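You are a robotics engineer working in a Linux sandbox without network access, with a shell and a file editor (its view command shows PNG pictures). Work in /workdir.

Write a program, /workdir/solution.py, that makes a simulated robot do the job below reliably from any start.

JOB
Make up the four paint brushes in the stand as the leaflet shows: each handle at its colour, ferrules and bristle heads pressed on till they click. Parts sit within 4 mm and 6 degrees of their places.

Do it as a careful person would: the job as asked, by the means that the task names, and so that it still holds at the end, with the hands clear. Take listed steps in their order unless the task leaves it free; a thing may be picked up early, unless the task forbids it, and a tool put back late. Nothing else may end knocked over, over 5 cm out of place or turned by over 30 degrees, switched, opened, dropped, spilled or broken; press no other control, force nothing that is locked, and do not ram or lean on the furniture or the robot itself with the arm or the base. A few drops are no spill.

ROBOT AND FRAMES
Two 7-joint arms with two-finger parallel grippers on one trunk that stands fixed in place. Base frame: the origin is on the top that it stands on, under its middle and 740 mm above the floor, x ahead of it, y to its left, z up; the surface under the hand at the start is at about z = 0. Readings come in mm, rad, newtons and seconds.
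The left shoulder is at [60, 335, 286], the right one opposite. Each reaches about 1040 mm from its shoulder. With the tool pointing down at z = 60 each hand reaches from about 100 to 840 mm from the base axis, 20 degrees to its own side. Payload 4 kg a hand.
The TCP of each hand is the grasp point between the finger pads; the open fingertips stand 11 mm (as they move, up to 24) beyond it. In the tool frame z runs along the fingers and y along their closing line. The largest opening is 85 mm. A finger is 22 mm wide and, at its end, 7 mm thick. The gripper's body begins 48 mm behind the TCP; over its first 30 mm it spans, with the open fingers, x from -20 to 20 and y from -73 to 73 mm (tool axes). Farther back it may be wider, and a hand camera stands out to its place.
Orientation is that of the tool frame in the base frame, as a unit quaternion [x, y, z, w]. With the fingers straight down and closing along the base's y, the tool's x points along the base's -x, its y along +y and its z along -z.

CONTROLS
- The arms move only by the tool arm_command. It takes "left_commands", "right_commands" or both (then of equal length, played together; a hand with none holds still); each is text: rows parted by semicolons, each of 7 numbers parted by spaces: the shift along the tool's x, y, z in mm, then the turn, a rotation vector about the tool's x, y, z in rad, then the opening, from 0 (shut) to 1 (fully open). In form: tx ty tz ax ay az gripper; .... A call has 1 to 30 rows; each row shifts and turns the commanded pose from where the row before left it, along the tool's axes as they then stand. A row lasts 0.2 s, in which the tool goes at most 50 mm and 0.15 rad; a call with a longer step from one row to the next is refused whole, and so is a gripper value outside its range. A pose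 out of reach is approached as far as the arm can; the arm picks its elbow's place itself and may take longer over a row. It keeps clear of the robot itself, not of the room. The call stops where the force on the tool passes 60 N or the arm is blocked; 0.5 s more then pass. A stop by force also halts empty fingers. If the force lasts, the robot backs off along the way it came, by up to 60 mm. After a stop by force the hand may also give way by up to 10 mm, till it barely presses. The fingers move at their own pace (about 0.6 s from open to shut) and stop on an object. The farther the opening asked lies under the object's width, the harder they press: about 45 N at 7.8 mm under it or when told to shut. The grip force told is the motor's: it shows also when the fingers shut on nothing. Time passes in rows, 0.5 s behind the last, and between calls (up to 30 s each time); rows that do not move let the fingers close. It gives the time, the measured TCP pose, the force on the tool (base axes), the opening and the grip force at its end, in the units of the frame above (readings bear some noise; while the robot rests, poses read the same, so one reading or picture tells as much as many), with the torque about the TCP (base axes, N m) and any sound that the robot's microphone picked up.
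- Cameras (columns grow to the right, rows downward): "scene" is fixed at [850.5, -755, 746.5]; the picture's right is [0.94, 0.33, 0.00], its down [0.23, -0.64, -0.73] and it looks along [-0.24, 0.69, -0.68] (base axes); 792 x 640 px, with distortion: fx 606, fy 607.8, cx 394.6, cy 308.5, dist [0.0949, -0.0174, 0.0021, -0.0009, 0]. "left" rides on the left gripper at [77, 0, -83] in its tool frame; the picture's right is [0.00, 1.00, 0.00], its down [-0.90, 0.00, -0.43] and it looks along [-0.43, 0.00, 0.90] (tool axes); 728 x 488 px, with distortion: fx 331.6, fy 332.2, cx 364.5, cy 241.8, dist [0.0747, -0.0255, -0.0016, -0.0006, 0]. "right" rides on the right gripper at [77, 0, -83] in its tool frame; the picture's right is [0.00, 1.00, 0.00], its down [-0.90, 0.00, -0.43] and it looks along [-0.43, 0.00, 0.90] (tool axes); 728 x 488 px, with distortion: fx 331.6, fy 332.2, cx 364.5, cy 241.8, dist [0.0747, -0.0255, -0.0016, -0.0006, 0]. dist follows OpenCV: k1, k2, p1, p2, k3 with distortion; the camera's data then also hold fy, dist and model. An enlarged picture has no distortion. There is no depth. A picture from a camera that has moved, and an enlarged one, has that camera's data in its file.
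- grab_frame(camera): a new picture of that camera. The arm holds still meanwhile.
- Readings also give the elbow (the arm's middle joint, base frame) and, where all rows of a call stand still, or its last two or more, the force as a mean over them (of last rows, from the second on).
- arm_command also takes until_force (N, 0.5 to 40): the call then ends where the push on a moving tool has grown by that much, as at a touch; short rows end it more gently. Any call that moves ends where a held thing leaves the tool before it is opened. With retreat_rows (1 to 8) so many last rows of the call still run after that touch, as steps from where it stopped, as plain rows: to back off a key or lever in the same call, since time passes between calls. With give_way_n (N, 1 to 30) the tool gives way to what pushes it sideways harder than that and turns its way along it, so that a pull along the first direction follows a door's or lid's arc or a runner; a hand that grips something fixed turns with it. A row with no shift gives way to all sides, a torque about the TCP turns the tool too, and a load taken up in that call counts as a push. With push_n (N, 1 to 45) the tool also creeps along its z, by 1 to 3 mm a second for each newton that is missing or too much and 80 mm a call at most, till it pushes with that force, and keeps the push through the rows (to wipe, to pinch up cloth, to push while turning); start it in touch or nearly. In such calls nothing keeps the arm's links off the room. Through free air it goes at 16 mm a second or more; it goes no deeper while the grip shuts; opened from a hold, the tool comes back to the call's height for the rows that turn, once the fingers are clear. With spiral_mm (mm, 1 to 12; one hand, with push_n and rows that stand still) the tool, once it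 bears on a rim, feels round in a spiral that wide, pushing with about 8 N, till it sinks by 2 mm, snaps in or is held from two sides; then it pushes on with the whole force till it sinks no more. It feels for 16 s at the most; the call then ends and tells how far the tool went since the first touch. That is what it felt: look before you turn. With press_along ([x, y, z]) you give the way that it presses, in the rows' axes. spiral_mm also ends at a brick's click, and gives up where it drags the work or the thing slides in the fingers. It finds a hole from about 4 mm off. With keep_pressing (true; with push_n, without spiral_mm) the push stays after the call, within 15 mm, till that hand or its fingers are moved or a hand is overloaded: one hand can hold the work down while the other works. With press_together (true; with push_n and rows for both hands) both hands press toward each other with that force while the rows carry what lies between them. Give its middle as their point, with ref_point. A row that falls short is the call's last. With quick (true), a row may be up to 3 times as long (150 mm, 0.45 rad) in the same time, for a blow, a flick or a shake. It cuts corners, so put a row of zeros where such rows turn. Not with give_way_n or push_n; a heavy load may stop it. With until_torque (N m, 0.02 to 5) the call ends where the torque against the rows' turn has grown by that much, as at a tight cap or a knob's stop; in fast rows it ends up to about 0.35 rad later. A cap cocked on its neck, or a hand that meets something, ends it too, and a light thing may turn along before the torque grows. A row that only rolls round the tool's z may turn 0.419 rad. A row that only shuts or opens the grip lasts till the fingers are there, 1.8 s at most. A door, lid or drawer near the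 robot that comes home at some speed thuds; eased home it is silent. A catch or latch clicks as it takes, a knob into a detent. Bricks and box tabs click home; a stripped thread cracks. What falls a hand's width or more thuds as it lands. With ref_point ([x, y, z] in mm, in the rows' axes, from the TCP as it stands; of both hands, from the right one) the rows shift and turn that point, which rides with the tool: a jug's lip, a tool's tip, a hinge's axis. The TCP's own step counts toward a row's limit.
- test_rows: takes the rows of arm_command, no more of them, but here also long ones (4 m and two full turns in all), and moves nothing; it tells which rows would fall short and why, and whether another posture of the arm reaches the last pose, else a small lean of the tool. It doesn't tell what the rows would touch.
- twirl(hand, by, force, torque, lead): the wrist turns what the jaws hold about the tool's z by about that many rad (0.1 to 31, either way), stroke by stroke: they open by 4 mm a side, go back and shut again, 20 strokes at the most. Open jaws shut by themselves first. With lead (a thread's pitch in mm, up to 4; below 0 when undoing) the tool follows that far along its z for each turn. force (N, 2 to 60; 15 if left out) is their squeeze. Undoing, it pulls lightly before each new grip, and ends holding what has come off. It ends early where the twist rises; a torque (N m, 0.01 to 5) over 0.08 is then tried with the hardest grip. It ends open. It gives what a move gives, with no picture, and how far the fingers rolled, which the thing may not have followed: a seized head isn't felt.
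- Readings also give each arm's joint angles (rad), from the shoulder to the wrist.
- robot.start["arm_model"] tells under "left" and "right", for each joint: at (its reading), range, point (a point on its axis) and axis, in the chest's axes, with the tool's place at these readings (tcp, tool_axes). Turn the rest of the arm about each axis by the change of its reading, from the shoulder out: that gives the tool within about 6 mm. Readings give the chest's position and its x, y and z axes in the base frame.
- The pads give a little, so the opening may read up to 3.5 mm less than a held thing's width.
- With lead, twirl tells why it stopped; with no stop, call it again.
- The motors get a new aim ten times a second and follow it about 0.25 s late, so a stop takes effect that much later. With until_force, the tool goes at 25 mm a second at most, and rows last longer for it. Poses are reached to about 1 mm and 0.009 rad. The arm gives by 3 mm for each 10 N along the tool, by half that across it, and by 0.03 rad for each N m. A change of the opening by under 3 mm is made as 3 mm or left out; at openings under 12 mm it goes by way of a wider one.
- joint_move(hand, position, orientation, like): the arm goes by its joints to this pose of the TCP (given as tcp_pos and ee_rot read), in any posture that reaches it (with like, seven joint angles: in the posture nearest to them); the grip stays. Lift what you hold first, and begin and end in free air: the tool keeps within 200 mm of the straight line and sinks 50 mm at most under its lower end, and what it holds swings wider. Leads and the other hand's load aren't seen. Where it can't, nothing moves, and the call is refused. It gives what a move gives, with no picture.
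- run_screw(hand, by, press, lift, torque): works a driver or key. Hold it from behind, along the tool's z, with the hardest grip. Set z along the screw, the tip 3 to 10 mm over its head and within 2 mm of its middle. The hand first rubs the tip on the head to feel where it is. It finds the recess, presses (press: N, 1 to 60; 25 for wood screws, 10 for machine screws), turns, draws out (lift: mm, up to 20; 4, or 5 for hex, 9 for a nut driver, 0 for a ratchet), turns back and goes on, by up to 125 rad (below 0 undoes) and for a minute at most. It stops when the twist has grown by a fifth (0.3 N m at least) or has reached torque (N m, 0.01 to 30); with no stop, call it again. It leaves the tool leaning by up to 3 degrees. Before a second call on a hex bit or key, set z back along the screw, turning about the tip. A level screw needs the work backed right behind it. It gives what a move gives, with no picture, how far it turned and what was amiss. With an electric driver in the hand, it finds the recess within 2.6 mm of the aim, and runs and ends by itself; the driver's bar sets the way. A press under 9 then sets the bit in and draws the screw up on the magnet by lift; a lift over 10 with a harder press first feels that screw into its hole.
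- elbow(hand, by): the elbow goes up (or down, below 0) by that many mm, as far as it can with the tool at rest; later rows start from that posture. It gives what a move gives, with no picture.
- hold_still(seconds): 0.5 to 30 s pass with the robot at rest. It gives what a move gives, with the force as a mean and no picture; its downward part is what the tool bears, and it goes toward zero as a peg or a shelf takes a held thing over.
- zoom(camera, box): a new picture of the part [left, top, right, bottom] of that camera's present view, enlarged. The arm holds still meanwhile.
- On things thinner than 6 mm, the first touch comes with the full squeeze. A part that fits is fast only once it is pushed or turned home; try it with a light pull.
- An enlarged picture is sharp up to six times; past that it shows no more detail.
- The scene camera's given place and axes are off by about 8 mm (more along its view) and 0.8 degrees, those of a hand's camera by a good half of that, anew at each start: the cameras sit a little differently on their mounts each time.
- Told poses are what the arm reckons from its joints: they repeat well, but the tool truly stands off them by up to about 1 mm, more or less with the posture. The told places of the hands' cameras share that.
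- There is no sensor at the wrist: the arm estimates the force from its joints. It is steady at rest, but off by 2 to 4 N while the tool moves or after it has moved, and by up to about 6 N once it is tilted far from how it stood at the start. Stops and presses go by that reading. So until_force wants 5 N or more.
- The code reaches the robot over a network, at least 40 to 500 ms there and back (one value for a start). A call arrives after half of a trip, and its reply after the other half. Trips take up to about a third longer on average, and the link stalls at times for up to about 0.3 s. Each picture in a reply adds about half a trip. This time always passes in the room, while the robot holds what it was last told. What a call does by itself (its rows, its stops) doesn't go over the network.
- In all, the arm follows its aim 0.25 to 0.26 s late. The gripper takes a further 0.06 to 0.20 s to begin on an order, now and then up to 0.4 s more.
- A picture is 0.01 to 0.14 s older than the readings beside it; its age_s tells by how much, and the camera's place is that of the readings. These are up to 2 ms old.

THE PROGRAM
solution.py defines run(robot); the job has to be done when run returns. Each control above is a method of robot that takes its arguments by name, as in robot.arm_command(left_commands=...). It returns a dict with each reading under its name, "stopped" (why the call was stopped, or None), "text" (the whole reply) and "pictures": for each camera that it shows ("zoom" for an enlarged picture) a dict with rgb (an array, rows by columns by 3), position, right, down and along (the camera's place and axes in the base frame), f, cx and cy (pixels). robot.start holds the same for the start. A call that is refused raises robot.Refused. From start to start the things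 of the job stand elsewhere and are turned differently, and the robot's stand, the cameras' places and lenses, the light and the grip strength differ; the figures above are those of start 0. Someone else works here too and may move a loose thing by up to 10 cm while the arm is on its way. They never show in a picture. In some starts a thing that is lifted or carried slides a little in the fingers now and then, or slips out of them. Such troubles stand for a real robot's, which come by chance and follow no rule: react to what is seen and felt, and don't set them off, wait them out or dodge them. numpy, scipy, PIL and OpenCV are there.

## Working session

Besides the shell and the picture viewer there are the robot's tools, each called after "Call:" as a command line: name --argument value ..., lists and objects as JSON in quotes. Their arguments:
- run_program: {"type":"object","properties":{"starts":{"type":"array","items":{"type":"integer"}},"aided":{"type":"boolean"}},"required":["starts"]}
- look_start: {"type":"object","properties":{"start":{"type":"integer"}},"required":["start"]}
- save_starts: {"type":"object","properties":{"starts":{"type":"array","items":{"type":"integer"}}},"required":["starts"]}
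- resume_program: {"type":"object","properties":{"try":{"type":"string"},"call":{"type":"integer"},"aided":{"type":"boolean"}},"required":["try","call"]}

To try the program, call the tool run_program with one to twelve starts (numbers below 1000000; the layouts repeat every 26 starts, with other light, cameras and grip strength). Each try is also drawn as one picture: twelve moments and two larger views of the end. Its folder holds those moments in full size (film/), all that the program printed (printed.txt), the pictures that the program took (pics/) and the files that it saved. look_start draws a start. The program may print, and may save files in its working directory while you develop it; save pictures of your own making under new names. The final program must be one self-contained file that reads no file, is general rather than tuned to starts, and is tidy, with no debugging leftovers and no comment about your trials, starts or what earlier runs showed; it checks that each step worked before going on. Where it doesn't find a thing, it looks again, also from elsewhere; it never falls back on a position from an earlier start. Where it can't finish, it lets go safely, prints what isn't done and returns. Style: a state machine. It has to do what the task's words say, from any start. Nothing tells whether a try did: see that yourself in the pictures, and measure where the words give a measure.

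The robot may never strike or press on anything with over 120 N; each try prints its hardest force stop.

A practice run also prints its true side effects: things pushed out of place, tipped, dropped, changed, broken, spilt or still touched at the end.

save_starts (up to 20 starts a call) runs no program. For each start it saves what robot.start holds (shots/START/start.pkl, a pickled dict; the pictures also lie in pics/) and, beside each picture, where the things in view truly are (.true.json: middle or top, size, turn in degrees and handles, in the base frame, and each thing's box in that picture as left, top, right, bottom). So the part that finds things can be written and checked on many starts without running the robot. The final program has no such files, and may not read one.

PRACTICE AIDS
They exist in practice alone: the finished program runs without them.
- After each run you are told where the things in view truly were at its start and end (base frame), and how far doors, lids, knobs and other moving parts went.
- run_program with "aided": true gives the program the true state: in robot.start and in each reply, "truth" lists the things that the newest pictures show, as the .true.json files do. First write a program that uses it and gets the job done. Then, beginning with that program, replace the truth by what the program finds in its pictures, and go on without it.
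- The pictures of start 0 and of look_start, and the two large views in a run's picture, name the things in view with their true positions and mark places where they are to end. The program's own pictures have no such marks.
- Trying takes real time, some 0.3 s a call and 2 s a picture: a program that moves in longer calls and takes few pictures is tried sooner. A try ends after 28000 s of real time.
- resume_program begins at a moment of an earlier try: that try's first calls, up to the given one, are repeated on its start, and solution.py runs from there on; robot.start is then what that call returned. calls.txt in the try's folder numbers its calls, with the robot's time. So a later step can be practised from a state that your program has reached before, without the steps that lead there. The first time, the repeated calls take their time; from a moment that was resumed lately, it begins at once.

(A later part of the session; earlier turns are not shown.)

```bash
cd /workdir && cat src/f_planner.py
```

```text
# ---------------------------------------------------------------- planning

CLEARANCE, ELBOW_ROOM = 25.0, 65.0
TABLE_FRONT, LEAFLET_FOOT = 255.0, -170.0


@dataclass
class Hold:
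    """A way to hold a part: the tool's pose in the part's frame, and the width between the pads."""
    cost: float
    tool: np.ndarray
    width: float


@dataclass
class Grasp:
    """A hold for one arm, with the opening to come in with and the way back to where the tips are clear."""
    cost: float
    arm: Arm
    part: Part
    hold: Hold
    opening: float
    standoff: float
    direct: bool

    def tool(self, back=0.0):
        return self.part.pose @ self.hold.tool @ shift(z=-back)


def cheapest(options, extra_cost):
    """The (total cost, option) that is least; options are (cost, ...) tuples. None if none will do."""
    best = None
    for option in sorted(options, key=lambda option: option[0]):
        if best and option[0] >= best[0] - 0.35:
            break
        total = option[0] + extra_cost(*option[1:])
        if total < (best[0] if best else np.inf):
            best = (total, *option[1:])
    return best


def holds_at(cost, point, down, closing, width, tilts, beyond=lambda tilt: 8):
    """Holds that tilt about the closing line through a point, the tips `beyond(tilt)` past it."""
    return [Hold(cost + (tilt / 25) ** 2, shift(*point) @ turn(closing, tilt) @ frame(down, side * closing)
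                 @ shift(z=beyond(np.radians(tilt)) - tip_reach(width)), width)
            for tilt in tilts for side in (1, -1)]


def top_holds(part):
    """Holds by the faces from the top end: the ones for seating a part."""
    return [hold for k, height in enumerate(part.kind.top_holds)
            for hold in holds_at(k, (height + 9) * Z, -Z, Y, part.kind.thickness, range(-32, 33, 8), lambda tilt: 9)]


def resting_holds(part):
    """The holds in which a part can be lifted from where it rests."""
    kind, height = part.kind, part.shape.height
    up = max((X, Y, Z, -X, -Y, -Z), key=lambda axis: part.pose[2, :3] @ axis)
    length = 34 if kind is FERRULE else 67
    if part.seated or kind is HANDLE and up[2] > 0:
        return top_holds(part)
    if up[2] > 0:
        return top_holds(part) + holds_at(2, (height - 15) * Z, -Z, X, part.width, range(-54, 55, 18))
    if up[2] < 0:
        return (holds_at(0, 10 * Z, Z, X, part.width, (-35, -20, 20, 35))
                + holds_at(1, 1 * Z, Z, Y, kind.thickness, (-35, -20, 20, 35)))
    if up[0]:
        brink = up * (part.width / 2 - 10)
        return (holds_at(0, brink + 6 * Z, -up, Y, kind.thickness, range(-45, 46, 15))
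                + holds_at(1, brink + height / 2 * Z, -up, Z, length, range(-45, 46, 15)) * (kind is not HANDLE))
    places = [(0.4 * k, z * Z, X, part.width) for k, z in enumerate(kind.side_holds)]
    if kind is not HANDLE:
        places += [(abs(x) / 30, x * X + height / 2 * Z, Z, length) for x in np.array([0, -1, 1]) * (part.width / 2 - 11)]
    return [hold for cost, point, closing, width in places for gap in (2.0, 4.5)
            for hold in holds_at(cost + 0.3 * (gap - 2), point, -up, closing, width, range(-54, 55, 9),
                                 lambda tilt: (kind.thickness / 2 - gap - 11 * abs(np.sin(tilt))) / np.cos(tilt))]


def hold_of(arm):
    return Hold(0.0, inv(arm.grip), arm.opening)


def is_top_hold(tool):
    return tool[2, 2] < -0.7 and abs(tool[1, 1]) > 0.9


def standoff(part, hold):
    """How far back along the tool the fingertips are clear of the part."""
    return tip_reach(hold.width) + 14 - part.shape.body.at(inv(hold.tool)).corners()[:, 2].min()


def fall_risk(points):
    """How bad it would be to lose a part at these points of the board's frame: it may bounce out of reach."""
    front, _, height = np.transpose(points)
    return height / 100 + 30 * np.exp(-(2 * np.subtract.outer((TABLE_FRONT, LEAFLET_FOOT), front) / height) ** 2).sum(0)


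def swing(arm, goal, vias=(), count=None):
    """The (tool, elbow) along a way in joint space."""
    chain, weights = arm.chain, (1.5, 1.5, 1, 1.3, 1, 1, 0.5)
    if not (posture := chain.posture(goal)):
        raise NoWay(f"a pose is out of the {arm.name} arm's reach")
    stops = [chain.unflipped(arm.joints), *vias, posture[1]]
    errors = inv(chain.forward(stops[0])[0]) @ arm.tool, inv(chain.forward(stops[-1])[0]) @ goal
    count = count or int(norm(np.diff(stops, axis=0) * weights, axis=1).sum() / 0.08) + 3
    for share, joints in zip(np.linspace(0, 1, count), evenly(stops, count, weights)):
        tool, elbow = chain.forward(joints)
        yield tool @ between(*errors, share), elbow


def swept(arm, goal):
    """The room that an arm takes on its straight way to a pose."""
    return Boxes.union(hand_boxes(FULL_OPENING).at(tool) + arm.chain.links(tool, elbow)
                       for tool, elbow in itertools.islice(swing(arm, goal, count=6), 1, None))


def joint_ways(arm, goal):
    """Ways in joint space, from the straight one to ever wider detours."""
    chain, random = arm.chain, np.random.default_rng(0)
    start, end = chain.unflipped(arm.joints), chain.posture(goal)[1]
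    lift = -np.eye(7)[1] * chain.signs[1]
    low, high = chain.limits[:, 0] + 0.15, chain.limits[:, 1] - 0.1
    low[[3, 5]] = 0.35
    detours = [()]
    for scatter in np.linspace(0, 0.45, 240):
        shares = np.sort(random.choice((0, 0, 0.3, 0.5, 0.7, 1, 1), 2))[:, None]
        vias = start + shares * (end - start) + random.uniform(0, 0.55, (2, 1)) * lift
        vias += scatter * random.normal(size=(2, 7)) * (1, 0.3, 0, 1, 0, 0.7, 0.7)
        detours.append(np.clip(vias, low, high))
    detours.sort(key=lambda vias: norm(np.diff([start, *vias, end], axis=0)[:, :6], axis=1).sum())
    return (swing(arm, goal, vias) for vias in detours)


def low_ways(arm, goal, board):
    """Ways for a load that run low along the board, the safest first; the elbow is None where the arm can't follow."""
    turns = [tool[:3, :3] for tool, _ in swing(arm, goal, count=50)]
    start, end = moved(inv(board), (arm.tool[:3, 3], goal[:3, 3]))
    lines = [evenly([start, (first, start[1], height), (front, end[1], height), (last, end[1], max(height, end[2])), end],
                    len(turns))
             for front in (end[0], 60, 85, 120) for height in (start[2], 75, 100, 130, 170, 240, 320)
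             for first in {start[0], front} for last in {end[0], front}]
    lines.sort(key=lambda line: norm(np.diff(line, axis=0), axis=1) @ (0.5 + fall_risk(line[1:])))

    def follow(line):
        joints = arm.joints
        for tool in map(pose, turns, moved(board, line)):
            posture = arm.chain.posture(tool)
            if not posture or np.abs(posture[1] - joints)[4:].max() > 1.5:
                yield tool, None
                return
            joints = posture[1]
            yield tool, arm.chain.forward(joints)[1]

    return map(follow, lines)


class Planner:
    """Chooses grasps, meeting places and ways that the arms can reach and that touch nothing."""

    def __init__(self, bench):
        self.bench = bench

    @staticmethod
    def links(arm, tool):
        posture = arm.chain.posture(tool)
        return arm.chain.links(tool, arm.chain.forward(posture[1])[1] if posture else arm.elbow)

    def effort(self, arm, *tools):
        """The cost of going through these nearby poses in one posture; infinite if out of reach."""
        postures = []
        for tool in tools:
            postures.append(arm.chain.posture(tool))
            if postures[-1] is None or abs(postures[-1][1][6] - postures[0][1][6]) > 1.5:
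                return np.inf
        gap = self.links(arm, tools[0]).gap(self.bench.fixtures(), ELBOW_ROOM)
        return max(cost for cost, _ in postures) + (ELBOW_ROOM - gap) / 25 if gap > 15 else np.inf

    def free_effort(self, arm, tool, obstacles):
        """The cost of a pose in free air."""
        effort = self.effort(arm, tool)
        return effort if effort < np.inf and hand_boxes(FULL_OPENING).at(tool).gap(obstacles) > CLEARANCE else np.inf

    def hover(self, part):
        """Where a held part is measured before it is seated: above its place, and aside so as not to hide it."""
        return self.bench.place_of(part) @ shift(0, 24 if part.carrier else 0, part.kind.depth + 14)

    def seating(self, arm, part, tool):
        """(cost, roll) of the better of the two ways round to seat a part held in a top hold, or None."""
        place, obstacles = self.bench.place_of(part), self.bench.obstacles(part)

        def effort(roll):
            if hand_boxes(part.kind.thickness).at(place @ roll @ tool).gap(obstacles) < 0.8:
                return np.inf
            return self.effort(arm, place @ shift(z=-15) @ roll @ tool, self.hover(part) @ shift(z=20) @ roll @ tool)

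        return cheapest([(0, np.eye(4)), (0, HALF_ROLL)], effort) if is_top_hold(tool) else None

    def takeovers(self, taker, part, hold):
        """(cost, hold) for each way in which the taker can take a held part over and seat it."""
        giver = hand_boxes(hold.width).at(hold.tool) + finger_boxes(round(min(hold.width + 12, 85))).at(hold.tool)
        options = []
        for top in top_holds(part):
            gap = hand_boxes(top.width + 14).at(top.tool).gap(giver)
            if gap > 1.2 and HAND_BODY.at(top.tool).gap(giver) > 4 and (seating := self.seating(taker, part, top.tool)):
                options.append((top.cost + seating[0] + max(0, 3 - gap), top))
        return options

    def opening_for(self, part, hold, obstacles):
        """(cost, opening) with which the fingers get round the part best, or None."""
        tool = part.pose @ hold.tool
        supports = self.bench.supports()

        def crowding(opening):
            swept = hand_boxes(hold.width).at(tool) + Boxes.union(
                hand_boxes(opening).at(tool @ shift(z=-back)) for back in (0, 20, 45))
            if swept.gap(supports) < 0.9 or (gap := swept.at(shift(z=5)).gap(obstacles)) < 0.9:
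                return np.inf
            return 0.5 * max(0, 5 - gap)

        return cheapest([(cost, min(hold.width + play, FULL_OPENING)) for cost, play in ((0, 16), (0.5, 9), (1.2, 5))],
                        crowding)

    def grasp(self, part, direct, obstacles=None, like=None):
        """The best grasp of a resting part; if direct, one from which it can be seated without a set-down."""
        obstacles = obstacles or self.bench.obstacles(part)

        def effort(arm, hold):
            tool = part.pose @ hold.tool
            cost = self.effort(arm, tool, tool @ shift(z=-standoff(part, hold) - 25), shift(z=35) @ tool)
            if cost == np.inf or not (opening := self.opening_for(part, hold, obstacles)):
                return np.inf
            if direct and is_top_hold(hold.tool):
                cost += (self.seating(arm, part, hold.tool) or [np.inf])[0]
            elif direct:
                cost += min((cost for cost, _ in self.takeovers(self.bench.other(arm), part, hold)), default=np.inf)
            return cost + opening[0]

        def wariness(arm, hold):
            return sum(0.5 + 1.5 * (distance(failure.hold.tool, hold.tool) < (10, 15)).all()
                       for failure in part.failures if failure.arm is arm)

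        options = [(hold.cost + wariness(arm, hold), arm, hold) for arm in self.bench.arms for hold in resting_holds(part)
                   if not like or arm is like.arm and (distance(like.hold.tool, hold.tool) < (18, 12)).all()]
        best = cheapest(options, effort)
        if not best:
            return None
        cost, arm, hold = best
        return Grasp(cost, arm, part, hold, self.opening_for(part, hold, obstacles)[1], standoff(part, hold), direct)

    def meeting(self, giver, part, hold):
        """(cost, the part's pose, the taker's hold) for a hand-over, low above the board if it can be; or None."""
        bench, taker = self.bench, self.bench.other(giver)
        obstacles = bench.obstacles(part)
        wish = moved(inv(bench.board), (part.middle + bench.place_of(part)[:3, 3]) / 2)[1]
        spots = [(fall_risk(spot) / 1.5 + abs(spot[1] - wish) / 400, moved(bench.board, spot))
                 for spot in itertools.product((30, 90, 130), range(-240, 241, 80), (65, 105, 150, 220, 320))]
        turns = [(abs(yaw) / 90 + abs(pitch) / 60 + lean / 60, turn(Z, yaw) @ turn(Y, -lean) @ turn(X, pitch))
                 for yaw in range(-66, 67, 22) for pitch in (0, -20, 20) for lean in (0, 20, 40)]
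        options = []
        for cost, top in sorted(self.takeovers(taker, part, hold), key=lambda option: option[0])[:2]:
            ways = hold.tool[:3, 2], top.tool[:3, 2]
            facing = frame(-Z, taker.side * Y) @ inv(frame(ways[0] + ways[1], ways[0] - ways[1], part.shape.height / 2 * Z))
            options += [(cost + spot_cost + turn_cost, spot, turned, facing, top)
                        for spot_cost, spot in spots for turn_cost, turned in turns]

        def effort(spot, turned, facing, top):
            place, cost, links = shift(*spot) @ turned @ facing, 0.0, []
            for arm, held in ((taker, top), (giver, hold)):
                tools = place @ held.tool, place @ held.tool @ shift(z=-standoff(part, held) - 25)
                cost += self.effort(arm, *tools)
                if cost == np.inf or Boxes.union(hand_boxes(held.width + 14).at(tool) for tool in tools).gap(obstacles) < 18:
                    return np.inf
                links.append(self.links(arm, tools[0]))
            clear = min(part.shape.body.at(place).gap(obstacles), links[0].gap(links[1]) - 30)
            return cost if clear > 18 else np.inf

        best = cheapest(options, effort)
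        return best and (best[0], shift(*best[1]) @ best[2] @ best[3], best[4])

    def set_down_pose(self, arm, part, tool):
        """A free place on the board for a held part, if possible one from which it can be seated; or None."""
        bench = self.bench
        obstacles, others = bench.obstacles(part), bench.part_boxes(part) + RACK.at(bench.board) + STAND.body.at(bench.stand)
        rests = [rest.pose @ roll for rest in part.shape.rests for roll in (np.eye(4), HALF_ROLL)]
        if part.kind is FERRULE:
            rests.append(STANDING @ shift(z=part.shape.height) @ turn(X, 180))
        rest = min(rests, key=lambda rest: (rest @ tool)[2, 2] - 0.45 * abs(rest[2, 1]))
        rest = shift(*-moved(rest, part.shape.height / 2 * Z)[:2]) @ rest
        hand = hand_boxes(min(arm.opening + 12, FULL_OPENING)).at(tool)

        def effort(place):
            if part.shape.body.at(place).gap(others) < 12 or hand.at(shift(z=6) @ place).gap(obstacles) < 4:
                return np.inf
            cost = self.effort(arm, place @ tool, shift(z=50) @ place @ tool, place @ tool @ shift(z=-70))
            if cost < np.inf:
                grasp = self.grasp(replace(part, pose=place), True, obstacles)
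                cost += grasp.cost / 3 if grasp else 6
            return cost

        places = [bench.board @ shift(front, along) @ turn(Z, yaw) @ rest
                  for front in (92, 130, 20) for along in range(-300, 301, 50) for yaw in range(0, 360, 45)]
        best = cheapest([(norm(place[:2, 3] - (560, 0)) / 100 + distance(place, part.pose)[1] / 200, place)
                         for place in places], effort)

    def viewpoint(self, arm, target, range_, yaw, tilts):
        """A tool pose from which the hand's camera has the target in the free middle of its picture, or None."""
        aim = self.bench.board @ shift(*target) @ turn(Z, yaw) @ frame(-Z, -X)
        inward = unit(cross(Z, arm.chain.shoulder - aim[:3, 3])) @ aim[:3, :3]
        options = [(abs(tilt - tilts[0]) / 15, aim @ turn(inward, tilt) @ shift(z=-range_) @ turn(X, -13) @ inv(arm.camera.mount))
                   for tilt in tilts]
        obstacles = self.bench.obstacles()
        best = cheapest(options, lambda tool: self.free_effort(arm, tool, obstacles))
        return best[1] if best and best[0] < 3.5 else None

    def parking(self, arm, keep_clear):
        """A pose aside from which the hand's camera sees the stand and which leaves the scene camera's view free."""
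        bench = self.bench
        target = moved(bench.stand, 150 * Z)
        watched = Boxes.of((-10, 10, -170, 170, 70, 250), (-80, 220, -400, 380, 10, 40)).at(bench.board).corners(5)
        obstacles = bench.obstacles(arm.load) + Boxes.of((-80, 200, -250, 250, 0, 700)).at(bench.board)
        other, options = bench.other(arm).boxes(), []
        for eye in itertools.product(range(150, 691, 90), np.arange(300, 781, 80) * arm.side, (440,)):
            outward = unit((eye - target) * (1, 1, 0))
            down = unit(-Z - 0.35 * outward)
            for roll in (0, -40, 40):
                tool = frame(down, cross(down, outward), eye) @ turn(Z, roll) @ shift(*-arm.camera.mount[:3, 3])
                options.append((norm(eye - target) / 300 + abs(roll) / 80, tool))

        def effort(tool):
            cost = self.free_effort(arm, tool, obstacles)
            boxes = hand_boxes(FULL_OPENING).at(tool) + self.links(arm, tool)
            if cost == np.inf or boxes.gap(keep_clear + other) < CLEARANCE:
                return np.inf
            crowding = (ELBOW_ROOM + 15 - boxes.gap(keep_clear, ELBOW_ROOM + 15)) / 15
            return cost + crowding + 12 * boxes.hide(watched, bench.scene.pose[:3, 3]).mean()

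        best = cheapest(options, effort)

    def route(self, arm, goal):
        """Tool poses along a way that keeps clear of everything."""
        bench, chain = self.bench, arm.chain
        other = bench.other(arm).boxes()
        obstacles, fixtures = bench.obstacles(arm.load) + other, bench.fixtures() + other
        hand = hand_boxes(arm.opening) + (arm.load.shape.body.at(arm.grip) if arm.load else Boxes.of())

        def clearance(tool, elbow):
            gap = min(hand.at(tool).gap(obstacles), chain.links(tool, elbow).gap(fixtures))
            if arm.load:
                gap = min(gap, TABLE_FRONT - CLEARANCE - moved(inv(bench.board), tool[:3, 3])[0])
            return gap

        ends = list(swing(arm, goal, count=2))
        places, gaps = np.array([tool[:3, 3] for tool, _ in ends]), np.array([clearance(*end) for end in ends])
        gaps = np.minimum(gaps - 3, 0.7 * gaps)

        def if_clear(way, wanted):
            tools = []
            for tool, elbow in itertools.islice(way, 1, None):
                needed = min(wanted, *gaps + 0.2 * norm(places - tool[:3, 3], axis=1))
                if elbow is None or clearance(tool, elbow) < needed:
                    return None
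                tools.append(tool)
            return tools

        for wanted in (17 if arm.load else CLEARANCE, 10):
            for way in itertools.chain(low_ways(arm, goal, bench.board) if arm.load else (), joint_ways(arm, goal)):
                if tools := if_clear(way, wanted):
                    return tools
        raise NoWay(f"no clear way for the {arm.name} arm")
```

```bash
cd /workdir && cat src/g_machine.py; cat dev/hooks.py
```

```text
# ---------------------------------------------------------------- the state machine

class State(Enum):
    FIND_STAND = auto()
    UNFOLD = auto()
    CALIBRATE = auto()
    SURVEY = auto()
    CHOOSE = auto()
    SKIP = auto()
    APPROACH = auto()
    PICK = auto()
    CARRY = auto()
    HAND_OVER = auto()
    SET_DOWN = auto()
    ALIGN = auto()
    INSERT = auto()
    PRESS = auto()
    LET_GO = auto()
    VERIFY = auto()
    REGRIP = auto()
    FINAL_CHECK = auto()
    RECOVER = auto()
    GIVE_UP = auto()
    DONE = auto()


MOST_TROUBLES, MOST_SURVEYS, MOST_REGRIPS, MOST_STEPS = 25, 5, 2, 400
LOOKOUTS = ((400, 430, 400), (450, 220, 430), (560, 260, 400))
CALIBRATION_VIEWS = ((0, 260, 0), (-80, 330, 0), (0, 220, 25), (80, 330, 0), (140, 280, 0), (-140, 280, 0))
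# For each round of a search: (front, along) of the spot on the board, the camera's range and its yaw.
SURVEY_VIEWS = (((70, 215, 470, 0),),
                ((110, 110, 330, 0), (90, 350, 330, 0)),
                ((120, 120, 380, 70), (20, 420, 380, -40)),
                ((-30, 130, 420, -70), (170, 330, 300, 40)))


class Job:
    """Each state is the method of that name, which returns the next state."""

    def __init__(self, robot):
        self.robot = robot
        self.bench = Bench(robot)
        self.planner = Planner(self.bench)
        self.part = self.arm = self.grasp = None
        self.troubles = self.surveys = self.misses = 0

    def run(self):
        state = State.FIND_STAND
        for step in itertools.count():
            if state is State.DONE:
                return
            if step > MOST_STEPS or self.troubles > MOST_TROUBLES:
                state = State.GIVE_UP
            dev_state(self, state)  #DEV
            try:
                state = getattr(self, state.name.lower())()
            except (Trouble, self.robot.Refused) as trouble:
                print(f"{state.name}: {trouble}")
                self.troubles += 1
                state = State.RECOVER

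    # Getting about

    def travel(self, arm, goal):
        if (distance(arm.tool, goal) < (12, 6)).all():
            return arm.settle(goal)
        tools, joints = self.planner.route(arm, goal), arm.chain.posture(goal)[1]
        arm.parked = False
        for stretch in np.array_split(tools, 1 + int(abs(joints[6] - arm.joints[6]) / 1.5)):
            arm.move(*stretch, pace=32.0 if arm.load else 45.0)
            arm.raise_elbow()
        if (distance(arm.tool, goal) > (8, 3)).any() and not arm.take_posture(goal, joints):
            raise Trouble(f"the {arm.name} arm fell short")

    def park(self, arm, keep_clear=Boxes.of()):
        if not arm.parked or arm.boxes().gap(keep_clear, ELBOW_ROOM) < ELBOW_ROOM:
            goal = self.planner.parking(arm, keep_clear)
            if goal is None:
                raise NoWay(f"no room for the {arm.name} arm")
            self.travel(arm, goal)
            arm.parked = True

    def park_both(self):
        for arm in sorted(self.bench.arms, key=lambda arm: arm.side * arm.tool[1, 3]):
            self.park(arm)

    def reach(self, arm, goal):
        """Travel, with the other arm out of the way."""
        self.park(self.bench.other(arm), swept(arm, goal))
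        self.travel(arm, goal)

    def visit(self, arm, *view):
        """Bring a hand's camera to a viewpoint, if it can get there."""
        tool = self.planner.viewpoint(arm, *view)
        if tool is None:
            return False
        arm.set_jaws(FULL_OPENING)
        try:
            self.reach(arm, tool)
        except NoWay:
            return False
        arm.settle(tool, 1.5)
        return True

    # Finding things

    def find_stand(self):
        bench = self.bench
        for lookout in (None, *LOOKOUTS):
            for arm in bench.arms if lookout else ():
                self.travel(arm, frame(-Z, Y, np.multiply(lookout, (1, arm.side, 1))))
            for camera in bench.cameras:
                if found := sight_stand(bench.look(camera)):
                    bench.board = bench.stand = levelled(found.pose)
                    return State.UNFOLD
        raise Trouble("the stand does not show")

    def unfold(self):
        """Bring the arms into the elbow-up posture that the plans count on."""
        for arm in self.bench.arms:
            arm.raise_elbow()
            aloft = shift(z=max(0, 420 - arm.tool[2, 3])) @ arm.tool
            if abs(arm.joints[0]) > np.pi / 2 and (posture := arm.chain.posture(aloft)):
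                arm.move(aloft)
                arm.take_posture(aloft, posture[1])
        return State.CALIBRATE

    def calibrate(self):
        """See the stand from several sides, to learn its place and how the cameras truly sit."""
        bench, sightings = self.bench, []
        for arm in bench.arms:
            for yaw, range_, tilt in CALIBRATION_VIEWS:
                if self.visit(arm, STAND_TOP * Z, range_, yaw, (tilt, tilt + 10, tilt - 10)):
                    view = bench.look(arm.camera, STAND.body.at(bench.stand).grown(20), bare=True)
                    if found := sight_stand(view):
                        sightings.append((arm.camera, view, found))
            if sum(camera is arm.camera for camera, _, _ in sightings) < 2:
                raise Trouble(f"the stand does not show from the {arm.name} hand")
        bench.calibrate_hands(sightings)
        self.park_both()
        bench.calibrate_scene()
        return State.SURVEY

    def survey(self):
        """Look over the board for the missing parts, from other places each time."""
        bench, views = self.bench, []
        spots = SURVEY_VIEWS[self.surveys % len(SURVEY_VIEWS)]
        self.surveys += 1
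        for arm, (front, along, range_, yaw) in itertools.product(bench.arms, spots):
            target = np.array([front, along * arm.side, BOARD_TOP])
            if self.visit(arm, target, range_, yaw * arm.side, (0, 8, 16, 24, 32, -8, -16)):
                views.append(bench.look(arm.camera, bench.patch(*target[:2], 0.39 * range_, 0.54 * range_), 0.7))
        self.park_both()
        views += [bench.look(bench.scene, bench.patch(65, along, 185, 170), 0.7) for along in (280, 0, -280)]
        bench.refresh([view for view in views if view])
        return State.CHOOSE

    def choose(self):
        """Take the easiest part of the leaflet's present step, or move aside one that is in its way."""
        bench = self.bench
        loose, due = bench.loose_parts(), bench.due_parts()
        if not due:
            return State.FINAL_CHECK
        found = [part for part in loose if part.pose is not None]
        if self.surveys < 2 and any(part.pose is None and not part.skipped for part in loose):
            return State.SURVEY
        due = [part for part in due if part in found]
        near = [part for part in found if any(part is not mate and part.boxes().gap(mate.boxes()) < 30 for mate in due)]
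        for parts, direct in ((due, True), (due, False), (near, False)):
            grasps = [grasp for part in parts if (grasp := self.planner.grasp(part, direct))]
            if grasps:
                self.grasp = min(grasps, key=lambda grasp: grasp.cost + len(grasp.part.failures))
                self.part, self.arm = self.grasp.part, self.grasp.arm
                return State.APPROACH
        return State.SURVEY if self.surveys < MOST_SURVEYS else State.SKIP

    def skip(self):
        """Leave out the parts that cannot be found or reached, and what goes onto them."""
        due = self.bench.due_parts()
        for part in self.bench.parts:
            part.skipped |= part in due or bool(part.carrier and part.carrier.skipped)
        self.surveys = 0
        return State.CHOOSE

    # Picking up

    def approach(self):
        """Go to the part and look again, since it may have been moved."""
        bench, part, arm = self.bench, self.part, self.arm
        expected = part.pose
        self.reach(arm, self.grasp.tool(self.grasp.standoff + 25))
        arm.set_jaws(self.grasp.opening)
        if not bench.track(part, bench.views(part.boxes().grown(14), arm)):
            bench.look_round(arm)
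        elif (distance(expected, part.pose) < (12, 12)).all():
            if grasp := self.planner.grasp(part, self.grasp.direct, like=self.grasp):
                self.grasp = grasp
                return State.PICK
            part.failures += (self.grasp,)
        return State.CHOOSE

    def pick(self):
        part, arm, grasp = self.part, self.arm, self.grasp
        arm.set_jaws(grasp.opening)
        arm.way_out = grasp.tool(grasp.standoff + 25)
        arm.settle(grasp.tool(grasp.standoff - 4))
        left = arm.feel(grasp.tool(), 8)
        if left > 4:
            raise Trouble(f"the {arm.name} hand met something {left:.0f} mm short of the {part.name}")
        if left > 1:
            arm.settle(arm.tool @ shift(z=-1.5))
        arm.take(part, grasp.hold.width)
        arm.way_out = shift(z=35) @ arm.tool
        arm.back_out()
        self.misses = 0
        return State.CARRY

    def carry(self):
        """Decide where the held part goes next."""
        part, arm = self.part, self.arm
        if part not in self.bench.due_parts() or self.misses > 5:
            return State.SET_DOWN
        return State.ALIGN if self.planner.seating(arm, part, inv(arm.grip)) else State.HAND_OVER

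    def hand_over(self):
        """Pass the part to the other hand, which takes it from its top end."""
        bench, part, giver = self.bench, self.part, self.arm
        taker = bench.other(giver)
        meeting = self.planner.meeting(giver, part, hold_of(giver))
        if not meeting:
            return State.SET_DOWN
        _, place, top = meeting
        self.reach(giver, giver.carrying(place))
        taker.set_jaws(top.width + 14)
        self.travel(taker, place @ top.tool @ shift(z=-standoff(part, top) - 15))
        bench.measure_grip(giver, bench.hand_views(part.boxes().grown(14), taker))
        tops = [(cost + distance(top.tool, option.tool)[1] / 10, option)
                for cost, option in self.planner.takeovers(taker, part, hold_of(giver))
                if (distance(place @ top.tool, part.pose @ option.tool) < (15, 14)).all()]
        best = cheapest(tops, lambda option: self.planner.effort(taker, part.pose @ option.tool))
        if not best:
            self.misses += 1
            return State.CARRY
        top = best[1]
        goal = part.pose @ top.tool
        taker.way_out = goal @ shift(z=-standoff(part, top) - 15)
        taker.settle(goal @ shift(z=4 - standoff(part, top)))
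        if (left := taker.feel(goal, 7)) > 3:
            raise Trouble(f"the {taker.name} hand met something {left:.0f} mm short of the {part.name}")
        taker.take(part, top.width)
        taker.way_out, giver.way_out = None, giver.tool @ shift(z=-standoff(part, hold_of(giver)) - 25)
        self.arm, self.misses = taker, 0
        giver.release(giver.opening + 12)
        giver.back_out()
        return State.CARRY

    def set_down(self):
        """Lay the held part on a free spot of the board."""
        part, arm = self.part, self.arm
        place = self.planner.set_down_pose(arm, part, inv(arm.grip))
        if place is None:
            raise Trouble(f"no room to lay the {part.name} down")
        self.reach(arm, arm.carrying(shift(z=50) @ place))
        arm.way_out = arm.tool
        arm.feel(arm.carrying(shift(z=-4) @ place), 6)
        arm.way_out = arm.tool @ shift(z=-standoff(part, hold_of(arm)) - 25)
        arm.release(arm.opening + 12)
        arm.back_out()
        part.failures += (self.grasp,)
        self.bench.look_round(arm)
        return State.CHOOSE

    # Seating

    def align(self):
        """Hold the part over its place, and measure both it and what it goes onto."""
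        bench, part, arm = self.bench, self.part, self.arm
        _, roll = self.planner.seating(arm, part, inv(arm.grip))
        arm.grip = arm.grip @ roll
        hover = self.planner.hover(part)
        self.reach(arm, arm.carrying(shift(z=20) @ hover))
        arm.settle(arm.carrying(hover))
        views = bench.views(bench.joint_region(part), arm, 2 + (self.misses > 0))
        bench.measure_grip(arm, views)
        bench.measure_carrier(part, views)
        if (distance(part.pose, self.planner.hover(part)) > (6, 4)).any():
            self.misses += 0.5
            return State.CARRY
        return State.INSERT

    def insert(self):
        """Lower the part until it touches; if that is early, look whether it is on the rim or past it."""
        bench, part, arm = self.bench, self.part, self.arm
        seat, depth = bench.seat_of(part), part.kind.depth
        arm.clicked = False
        arm.way_out = arm.carrying(seat @ shift(z=depth + 14))
        arm.move(arm.way_out)
        arm.settle(arm.carrying(seat @ shift(z=depth + 6)), 0.5)
        arm.feel(arm.carrying(seat @ shift(z=-8)), 8, pace=4.0)
        dev_log("insert", bench.seat_gap(part), arm.force)  #DEV
        if bench.seat_gap(part) > part.kind.entered and self.misses >= 2:
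            arm.push(10, spiral_mm=4)
            dev_log("spiral", bench.seat_gap(part), arm.force)  #DEV
        if bench.seat_gap(part) > part.kind.entered and not arm.clicked:
            views = bench.views(bench.joint_region(part), arm, 3)
            bench.measure_grip(arm, views)
            bench.measure_carrier(part, views)
            if bench.seat_gap(part) > depth - 3.5:
                raise Trouble(f"the {part.name} came down on the rim")
        return State.PRESS

    def press(self):
        """A ferrule or a head has to click; a handle only has to reach the bottom of its socket."""
        part, arm = self.part, self.arm
        if part.carrier:
            arm.press_home()
        elif self.bench.seat_gap(part) > part.kind.entered:
            for force in (15, 25, 6):
                arm.push(force)
            if self.bench.seat_gap(part) > part.kind.entered:
                raise Trouble(f"the {part.name} stuck in its socket")
        return State.LET_GO

    def let_go(self):
        """Stand the brush straight and open the hand."""
        part, arm = self.part, self.arm
        place = self.bench.place_of(part)
        arm.move(arm.carrying(shift(z=(part.pose - place)[2, 3]) @ place))
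        dev_log("let go", arm.force, arm.tool[:3, 3])  #DEV
        arm.way_out = arm.tool @ shift(z=-standoff(part, hold_of(arm)) - 25)
        part.seated, part.home = True, arm.clicked or not part.carrier
        arm.release(arm.opening + 16)
        arm.back_out()
        return State.VERIFY

    def verify(self):
        bench, part = self.bench, self.part
        if not bench.measure_seated(part, bench.views(part.boxes().grown(14), self.arm)):
            bench.forget(part)
            raise Trouble(f"the {part.name} is not at its place")
        self.surveys = 0
        return State.CHOOSE if part.home or part.regrips >= MOST_REGRIPS else State.REGRIP

    def regrip(self):
        """Take hold of a part on its brush again, to press it home or to stand the brush straight."""
        part = self.part
        part.regrips += 1
        grasp = self.planner.grasp(part, False)
        if not grasp:
            raise Trouble(f"no room to take hold of the {part.name} again")
        self.arm = arm = grasp.arm
        arm.set_jaws(grasp.opening)
        self.reach(arm, grasp.tool(grasp.standoff + 25))
        arm.way_out = arm.tool
        arm.settle(grasp.tool(grasp.standoff - 4))
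        arm.feel(grasp.tool(), 8)
        arm.take(part, grasp.hold.width)
        arm.clicked = part.home
        return State.PRESS

    def final_check(self):
        """With the hands clear, see that each brush stands whole and straight."""
        bench = self.bench
        self.park_both()
        for self.part in bench.parts:
            part = self.part
            if part.kind is HEAD and part.seated:
                views = bench.views((part.boxes() + part.carrier.boxes()).grown(12), count=3)
                if not bench.measure_seated(part, views):
                    bench.forget(part)
                    return State.SURVEY
                if (distance(part.pose, bench.place_of(part)) > (2.4, 4)).any() and part.regrips < MOST_REGRIPS:
                    return State.REGRIP
        self.report()
        return State.DONE

    def report(self):
        undone = [part.name for part in self.bench.parts if not part.home]
        print("Not home: " + ", ".join(undone) if undone else "All four brushes are made up.")

    # When things go wrong

    def recover(self):
        """Get the hands back into free air, and go on from what they still hold."""
        bench = self.bench
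        self.misses += 1
        for arm in sorted(bench.arms, key=lambda arm: arm.load is not None):
            if arm.load and arm.opening < 4:
                part, arm.load = arm.load, None
                bench.forget(part)
            if not arm.load and arm.asked == 0:
                arm.set_jaws(arm.opening + 12)
            arm.back_out()
        if not bench.calibrated:
            return State.FIND_STAND
        if self.arm and self.arm.load:
            return State.CARRY
        if self.grasp:
            self.grasp.part.failures += (self.grasp,)
            bench.look_round(self.arm)
        return State.CHOOSE

    def give_up(self):
        for action in (self.recover, self.set_down, self.recover, self.park_both):
            try:
                if self.bench.calibrated and (action != self.set_down or self.arm and self.arm.load):
                    action()
            except (Trouble, self.robot.Refused) as trouble:
                print(trouble)
        self.report()
        return State.DONE


def run(robot):
    Job(robot).run()

# ---- development hooks
import time, pickle, builtins, os, resource
cv2.setNumThreads(1)
np.set_printoptions(precision=1, suppress=True, linewidth=200)
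class DEV: log=None; truth={}; n=0; t0=time.time(); clock=0; job=None; calls=0; pics=0
def dev_log(*a):
    if DEV.log is None: DEV.log=open('log.txt','w')
    builtins.print(*[('%.2f'%x if isinstance(x,float) else x) for x in a], file=DEV.log, flush=True)
def print(*a):
    dev_log('!!!', *a); builtins.print(*a)
def dev_state(job, state):
    DEV.job=job
    dev_log('==', state.name, job.part and job.part.name, job.arm and job.arm.name, 'real %d cpu %d clock %d call %d rss %d'%(time.time()-DEV.t0, time.process_time(), DEV.clock, DEV.calls, resource.getrusage(0).ru_maxrss/1024))
def dev_reply(arm, r):
    DEV.clock=r.get('clock',0); DEV.calls+=r is not arm.robot.start
    extra=[l[:170] for l in r['text'].split('\n') if l and not l.startswith(('left_','right_','chest','clock')) and 'joints allow' not in l and 'as much as was asked' not in l and not l.startswith('stops so far')]
    with open('trace.txt','a') as f: builtins.print(DEV.calls,arm.name[0],arm.tool[:3,3],'z',np.round(arm.tool[:3,2],2).tolist(),'F',arm.force,'w',arm.opening,'q',np.round(arm.joints,2).tolist(),file=f)
    if extra and r is not arm.robot.start: dev_log('   >', arm.name[0], *extra)
def dev_picture(camera, r):
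    DEV.calls+=1; DEV.pics+=1
    th=r.get('truth') or []
    for t in th: DEV.truth[t['name']]=[u for u in th if u['name']==t['name']]
def dev_draw(view,shape,T,crop=300):
    im=view.rgb[...,::-1].copy()
    e=visible_edges(shape,T,view)[0]
    a=view.project(moved(T,e['middle']-e['half']*.5))[0];b=view.project(moved(T,e['middle']+e['half']*.5))[0]
    for p,q in zip(a,b): cv2.line(im,tuple((p*16).round().astype(int)),tuple((q*16).round().astype(int)),(0,255,0),1,cv2.LINE_AA,4)
    return cv2.resize(im,(im.shape[1]*480//im.shape[0],480),interpolation=cv2.INTER_AREA)
def dev_fit(tag, part, f, views):
    DEV.n+=1; err=''
    name=part.name if part else 'brush stand'
    c=moved(f.pose,Z*(f.shape.height/2 if part else 40))
    ts=[t for k,v in DEV.truth.items() for t in v if all(w in k for w in name.split()[-2:])]
    B=DEV.job.bench.board
    if ts:
        t=min(ts,key=lambda t:norm(c-t['centre']));err='err %s tilt %.1f/%s'%((c-t['centre'])@B[:3,:3],np.degrees(np.arccos(np.clip(f.pose[2,2],-1,1))),t.get('tilt'))
    dev_log('   fit %d'%DEV.n, tag, name, 'merit %.2f share %.2f firm %.2f col %.2f seen %d'%(f.merit,f.share,f.firmness,f.colour,f.seen), 'at',moved(inv(B),c), err, 'g%.1f'%part.grooves if part and part.kind is FERRULE else '')
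    os.makedirs('fits',exist_ok=True)
    if tag!='found' and views:
        cv2.imwrite('fits/%03d_%s.jpg'%(DEV.n,tag),np.hstack([dev_draw(v,f.shape,f.pose) for v in views[:3]]))
    pickle.dump(dict(tag=tag,name=name,pose=f.pose,guess=part and part.pose,B=B,stand=DEV.job.bench.stand,truth=ts,
        arms={a.name:(a.tool,a.joints,a.opening,a.grip,a.load and a.load.name) for a in DEV.job.bench.arms},
        parts=[(p.name,p.pose,p.seated) for p in DEV.job.bench.parts],
        views=[dict(n=v.serial,f=v.f,c=v.centre,pose=v.pose,bl=(v.blockers.middles,v.blockers.axes,v.blockers.halves),tint=v.tint,doubt=v.doubt) for v in views]),open('fits/%03d.pkl'%DEV.n,'wb'))
DROPS=0
if DROPS:
    _move=Arm.move;_rng=np.random.default_rng(int(time.time()*1e3)%100000+os.getpid());_dropped=set()
    def move(self,*poses,pace=45.0):
        if self.load and pace==32.0 and self.load.name not in _dropped and _rng.random()<DROPS:
            _dropped.add(self.load.name);steps=self.steps_along(poses,pace);k=_rng.integers(len(steps))
            self.send(steps[:k+1]);dev_log('!!! test drop',self.load.name,moved(inv(DEV.job.bench.board),self.load.middle))
            load,self.load=self.load,None;self.set_jaws(self.opening+5);self.set_jaws(0);self.load=load
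            return self.send([np.zeros(6)])
        return _move(self,*poses,pace=pace)
    Arm.move=move
```

```bash
cd /workdir && cat ed.py lg.sh trc.sh dev/t18.py dev/t16.py; cat dev/lab.py; ls runs dev
```

```text
def edit(name,*pairs):
    p=[f for f in __import__('glob').glob('/workdir/src/*.py')+__import__('glob').glob('/workdir/dev/*.py') if name in f.split('/')[-1]][0];s=open(p).read()
    for pair in pairs:
        if len(pair)==2:
            a,b=pair
            assert s.count(a)==1,(s.count(a),a)
            s=s.replace(a,b)
        else:
            a,z,b=pair
            assert s.count(a)==1,(s.count(a),a)
            i=s.index(a);j=s.index(z,i) if z else len(s)
            s=s[:i]+b+s[j:]
    open(p,'w').write(s)
#!/bin/bash
# lg.sh run pattern before after
sed 's/merit/m/;s/share/s/;s/firm/f/;s/ col/ c/;s/real [0-9]* cpu [0-9]* //;s/ rss.*//' runs/$1/log.txt | grep -v -E "^(ease|== (CARRY|PRESS|LET_GO|CHOOSE))" | grep -E -B${3:-6} -A${4:-8} -m${5:-3} "$2" | cut -c1-190
#!/bin/bash
awk -v a=$2 -v b=$3 '$1>=a && $1<=b' /workdir/runs/$1/trace.txt | sed 's/  */ /g;s/, / /g'
exec(open('/workdir/dev/lab.py').read())
for run,n,name,c in (('017_start4',59,'first twin head',(461,-116,27)),('017_start7',19,'second twin head',(621,-15,41)),('017_start7',27,'second twin head',(621,-15,41)),('017_start7',44,'second twin head',(621,-15,41))):
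    d=loadfit(run,n);b=fit_bench(run,n);p=b.N[name];p.pose=None;V=[v.behind(b.part_boxes().grown(1)) for v in d['V']];t=time.time()
    G=sorted([(s,k,T) for k,v in enumerate(V) for r in p.shape.rests for s,T in coarse_poses(p.shape,r,v,b.on_table,4)],key=lambda g:-g[0])
    print(run,n,len(G),'%.1fs'%(time.time()-t))
    for i,(s,k,T) in enumerate(G):
        e=norm(moved(T,34*Z)-c)
        if i<4 or e<35 and i<25:
            t=time.time();f=fit_tumbled(p.shape,T,V);print('  %d v%d s%.2f e%d -> m%.2f s%.2f f%.2f c%.2f seen %d e%.1f tilt %d %.1fs'%(i,k,s,e,f.merit,f.share,f.firmness,f.colour,f.seen,norm(moved(f.pose,34*Z)-c),np.degrees(np.arccos(f.pose[2,2])),time.time()-t))
exec(open('/workdir/dev/lab.py').read())
exec(open('/workdir/src/g_machine.py').read())
import os
def put(a,T):
    a.tool=T;a.joints=a.chain.posture(T)[1];a.elbow=a.chain.forward(a.joints)[1]
    if a.load: a.load.pose=T@a.grip
class J(Job):
    def __init__(s,b): s.bench=b;s.planner=Planner(b);s.out=[];s.risk=[];s.g=[];s.q2=[];s.n=0
    def travel(s,a,goal):
        if (distance(a.tool,goal)<(12,6)).all(): return put(a,goal)
        try: r=s.planner.route(a,goal)
        except NoWay: r=None
        a.parked=False;s.n+=1
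        if not r:
            s.out.append('NOWAY %s %s'%(s.tag,a.name));b=s.bench;o=b.other(a)
            if os.environ.get('V'):
                print(a.joints,a.chain.posture(goal),'other',o.tool[:3,3],o.joints)
                for T,el in list(list(low_ways(a,goal,b.board))[-1])[::4]:
                    if el is None: print('none');break
                    H=(hand_boxes(a.opening)+(a.load.shape.body.at(a.grip) if a.load else Boxes.of())).at(T);L=a.chain.links(T,el)
                    print(moved(inv(b.board),T[:3,3]),'hand %d other %d | links %d mast %d other %d'%(H.gap(b.obstacles(a.load)),H.gap(o.boxes()),L.gap(b.fixtures()),L.gap(MAST),L.gap(o.boxes())))
        elif a.load:
            p=moved(inv(s.bench.board),np.array([a.tool]+r)[:,:3,3]);d=norm(np.diff(p,axis=0),axis=1);s.risk.append((d.sum(),d@fall_risk(p[1:])))
        put(a,goal);L=a.chain.links(a.tool,a.elbow);s.g.append([L.gap(x,200) for x in (WALLS.at(s.bench.board),LEAFLET_ZONE.at(s.bench.board),MAST)]);s.q2.append(a.joints[1])
for n in map(int,sys.argv[1:]):
    b=truth_bench(n);j=J(b);P=j.planner;t0=time.time();j.tag='cal';zs=[];nv=[]
    try:
        for a in b.arms:
            nv.append(0)
            for yaw,r,t in CALIBRATION_VIEWS:
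                T=P.viewpoint(a,STAND_TOP*Z,r,yaw,(t,t+10,t-10))
                if T is not None: j.reach(a,T);nv[-1]+=1
        j.tag='park';j.park_both()
        for a in b.arms:
            T=P.viewpoint(a,np.array([70,215*a.side,9]),470,0,(0,8,16,24,32,-8,-16))
            if T is None: j.out.append('NOSURVEY')
            else: j.reach(a,T)
        j.park_both()
        for p in b.parts:
            if p.pose is None: p.pose=b.place_of(p);p.seated=True
        while loose:=b.loose_parts():
            gs=[g for p in loose if p.kind is loose[0].kind and (g:=P.grasp(p,True))]
            if not gs:
                p=loose[0];j.out.append('SHIFT '+p.name+('' if P.grasp(p,False) else ' NONE'));p.pose=b.place_of(p);p.seated=True;continue
            g=min(gs,key=lambda g:g.cost);p,a=g.part,g.arm;j.tag='app '+p.name
            if g.cost>5: j.out.append('%s %.1f'%(p.name,g.cost))
            j.reach(a,g.tool(g.standoff+25));put(a,g.tool());a.load=p;a.grip=inv(g.hold.tool);a.opening=g.hold.width;put(a,shift(z=35)@a.tool)
            if not P.seating(a,p,g.hold.tool):
                m=P.meeting(a,p,g.hold);j.tag='meet '+p.name
                if not m: j.out.append('NOMEET '+p.name);a.load=None;p.pose=b.place_of(p);p.seated=True;continue
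                j.reach(a,a.carrying(m[1]));t=b.other(a);t.opening=31;j.travel(t,m[1]@m[2].tool@shift(z=-standoff(p,m[2])-15));zs.append(round(p.middle[2]))
                put(t,m[1]@m[2].tool);t.load=p;t.grip=inv(m[2].tool);a.load=None;put(a,a.tool@shift(z=-standoff(p,g.hold)-25));a=t
            a.grip=a.grip@P.seating(a,p,inv(a.grip))[1];j.tag='hover '+p.name
            j.reach(a,a.carrying(shift(z=20)@P.hover(p)));put(a,a.carrying(b.place_of(p)));h=hold_of(a);a.load=None;p.seated=True;a.opening=33;put(a,a.tool@shift(z=-standoff(p,h)-25))
        j.park_both()
    except Trouble as e: j.out.append('TROUBLE %s %s'%(j.tag,e))
    r=np.sum(j.risk or [(1,1)],0)
    print(n,'%.0fs'%(time.time()-t0),'yaw %d'%st(b.board)[5],nv,j.n,'len %d risk %.2f'%(r[0],r[1]/r[0]),'gaps',np.min(j.g,0).round(),'q2 %.2f'%min(j.q2),zs,*j.out,sep=' | ',flush=True)
import sys,pickle,time,glob,json
sys.path.insert(0,'/workdir')
for f in ('a_geometry','b_shapes','c_vision','d_arm','e_bench','f_planner'): exec(compile(open(f'/workdir/src/{f}.py').read(),f,'exec'))
from mont import mont
np.set_printoptions(precision=2,suppress=True,linewidth=200)
def told(p): return pose(np.column_stack([p['right'],p['down'],p['along']]),p['position'])
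def ortho_fix(T):
    T=T.copy();T[:3,:3]=Rotation.from_matrix(T[:3,:3]).as_matrix();return T
def st(T):
    s=to_step(T);return np.r_[s[:3],np.degrees(s[3:])]
def draw(view,items,scale=1,crop=None):
    im=cv2.resize(view.rgb[...,::-1],None,fx=scale,fy=scale,interpolation=cv2.INTER_CUBIC)
    allp=[]
    for shape,T,col in items:
        e=visible_edges(shape,T,view)[0]
        a=(view.project(moved(T,e['middle']-e['half']*.6))[0]+.5)*scale-.5;b=(view.project(moved(T,e['middle']+e['half']*.6))[0]+.5)*scale-.5
        allp.append(a)
        for p,q in zip(a,b): cv2.line(im,tuple((p*16).round().astype(int)),tuple((q*16).round().astype(int)),col,1,cv2.LINE_AA,4)
    if crop:
        p=np.concatenate(allp)
        if len(p):
            c=(p.min(0)+p.max(0))/2;h=np.ptp(p,axis=0).max()*.62+8
            im=cv2.warpAffine(im,np.array([[1,0,h-c[0]],[0,1,h-c[1]]]).round(),(int(2*h),int(2*h)))
        im=cv2.resize(im,(crop,crop),interpolation=cv2.INTER_AREA)
    return im
def load(s):
    d=pickle.load(open(f'/workdir/runs/011_start{s}/data.pkl','rb'))
    for x in d['data']:
        bl=Boxes.of()
        for n,(T,e,o) in x['arms'].items(): bl+=(finger_boxes(round(o)) if n==x['cam'] else hand_boxes(o)).at(T)
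        x['view']=View(x['pic'],ortho_fix(told(x['pic'])),bl)
    t=[t for t in d['truth'] if t['name']=='brush stand'][0]
    d['B']=shift(*t['centre'][:2])@turn(Z,t['yaw']-90)
    return d
def solve_dims(make,P,free,obs,reach,width,sig=3.0):
    """obs: list of [key,pose,views,slack]; one Gauss-Newton step over dims with poses marginalised."""
    A=np.eye(len(free))/sig**2;b=np.zeros(len(free));cache={};back=[];tot=[0,0]
    for o in obs:
        key,T,views,slack=o
        if key not in cache:
            S=make(P,key);D=[]
            for k in free:
                Q=dict(P);Q[k]+=1e-5;D.append((make(Q,key).edges['middle']-S.edges['middle'])/1e-5)
            cache[key]=S,np.stack(D,2)
        S,D=cache[key]
        sm=[x for v in views if (x:=edge_samples(S,T,T,v,reach))]
        if not sm: continue
        w,J,tg,sg,ch=map(np.concatenate,zip(*sm))
        r=tg[:,BINS];h=w*sg[:,BINS]*np.exp(-.5*(r/width)**2);tot[0]+=h.sum();tot[1]+=w.sum();h=h/4/width**2
        K=np.einsum('ni,nik->nk',J[:,:3],D[ch])
        H=J.T@(J*h[:,None])+np.diag(slack**-2.);C=J.T@(K*h[:,None]);g=J.T@(h*r)
        A+=K.T@(K*h[:,None])-C.T@inv(H)@C;b+=K.T@(h*r)-C.T@inv(H)@g;back.append((o,H,C,g))
    d=np.linalg.solve(A,b)
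    for k,x in zip(free,d): P[k]+=x
    for o,H,C,g in back: o[1]=o[1]@from_step(inv(H)@(g-C@d))
    return tot[0]/tot[1],np.sqrt(np.diag(inv(A)))
def loadcal(s):
    d=load(s);c=pickle.load(open('/workdir/dev/cal.pkl','rb'))[s];d['B']=c['B']
    for x in d['data']: x['view'].pose=x['view'].pose@c[x['cam']]
    return d
def loadfull(s):
    d=loadcal(s);B=d['B'];tint={}
    for x in d['data']:
        v=x['view']
        if x['tag'] in('cal','stand'):
            p=moved(B,[(u,w,9) for u in(-75,65,90) for w in range(-200,201,20)]);p=p[v.shows(p)]
            tint.setdefault(x['cam'],[]).append(np.median(v.sample(v.project(p)[0],2),0))
    for x in d['data']:
        v=x['view'];x['view']=View(x['pic'],v.pose,v.blockers+(STAND.body+RACK).at(B).grown(-1),np.median(tint[x['cam']],0))
    return d
def mkground(B):
    def ground(p):
        G=BOARD+RACK+STAND.body;q=moved(inv(B),p)
        return ((abs(q[:,None,:2]-G.middles[:,:2])<G.halves[:,:2]).all(2)*(G.middles+G.halves)[:,2]).max(1)
    def allowed(p):
        q=moved(inv(B),p);return (abs(q[:,0]-70)<200)&(abs(q[:,1])<520)
    return ground,allowed
def dev_reply(*a): pass
def dev_fit(*a): pass
def dev_picture(*a): pass
def truth_bench(s):
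    class R: start=pickle.load(open(f'/workdir/shots/{s}/start.pkl','rb'))
    b=Bench(R);th={}
    for f in glob.glob(f'/workdir/shots/{s}/pics/*.true.json'):
        for t in json.load(open(f))['things']: th[t['name'],tuple(t['centre'])]=t
    th=list(th.values());t=[t for t in th if t['name']=='brush stand'][0]
    b.board=b.stand=shift(*t['centre'][:2])@turn(Z,t['yaw']-90)
    for p in b.parts:
        c=[t for t in th if all(w in t['name'] for w in p.name.split()[-2:])]
        if not c: continue
        t=c[0];th.remove(t);h=p.shape.height/2
        T=shift(*t['centre'])@turn(Z,t['yaw']+180*(p.kind is HANDLE))@turn(X,t['tilt'])@shift(z=-h)
        p.pose=min(resting_poses(p.shape,T,b.ground),key=lambda T:abs(p.shape.body.at(T).corners()[:,2].max()-t['foot_top_z'][1]))
    return b
class DEV: pics=0
def dev_log(*a): print(*a)
def loadfit(run,n):
    d=pickle.load(open(f'/workdir/runs/{run}/fits/{n:03d}.pkl','rb'));V=[]
    for v in d['views']:
        rgb=cv2.imread(sorted(glob.glob(f'/workdir/runs/{run}/pics/*_zoom.png'),key=lambda f:int(f.split('/')[-1].split('_')[0]))[v['n']-1])[...,::-1].copy()
        V.append(View(dict(rgb=rgb,f=v['f'],cx=v['c'][0],cy=v['c'][1]),v['pose'],Boxes(*v['bl']),v['tint'],v['doubt']))
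    d['V']=V;return d
def fit_bench(run,n):
    d=pickle.load(open(f'/workdir/runs/{run}/fits/{n:03d}.pkl','rb'))
    class R: start=pickle.load(open(f'/workdir/shots/{int(run.split("start")[1])%26}/start.pkl','rb'))
    b=Bench(R);b.board=d['B'];b.stand=d['stand'];b.calibrated=True
    for p,(n,T,s) in zip(b.parts,d['parts']): p.pose=T;p.seated=s
    b.N={p.name:p for p in b.parts}
    for a in b.arms:
        a.tool,a.joints,a.opening,a.grip,l=d['arms'][a.name];a.load=b.N.get(l);a.elbow=a.chain.forward(a.joints)[1]
    return b
dev:
cal.pkl
collect.py
hooks.py
k.py
lab.py
meas.py
partfits.pkl
standfits.pkl
t1.py
t10.py
t11.py
t12.py
t13.py
t14.py
t15.py
t16.py
t17.py
t18.py
t2.py
t3.py
t4.py
t5.py
t6.py
t7.py
t8.py
t9.py
x0.py
x1.py

runs:
003_start1
004_start1
005_start1
006_start1
007_start1
008_start1
009_start1
010_start1
011_start0
011_start17
011_start25
011_start4
011_start6
011_start8
012_start0
013_start1
013_start2
013_start3
013_start4
013_start5
013_start6
013_start7
013_start8
014_start1
014_start10
014_start11
014_start12
014_start13
014_start14
014_start15
014_start16
014_start2
014_start9
015_start17
015_start18
015_start19
015_start2
015_start20
015_start21
015_start22
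015_start23
015_start24
015_start25
016_start2
016_start4
017_start0
017_start10
017_start16
017_start2
017_start3
017_start4
017_start7
017_start9
```

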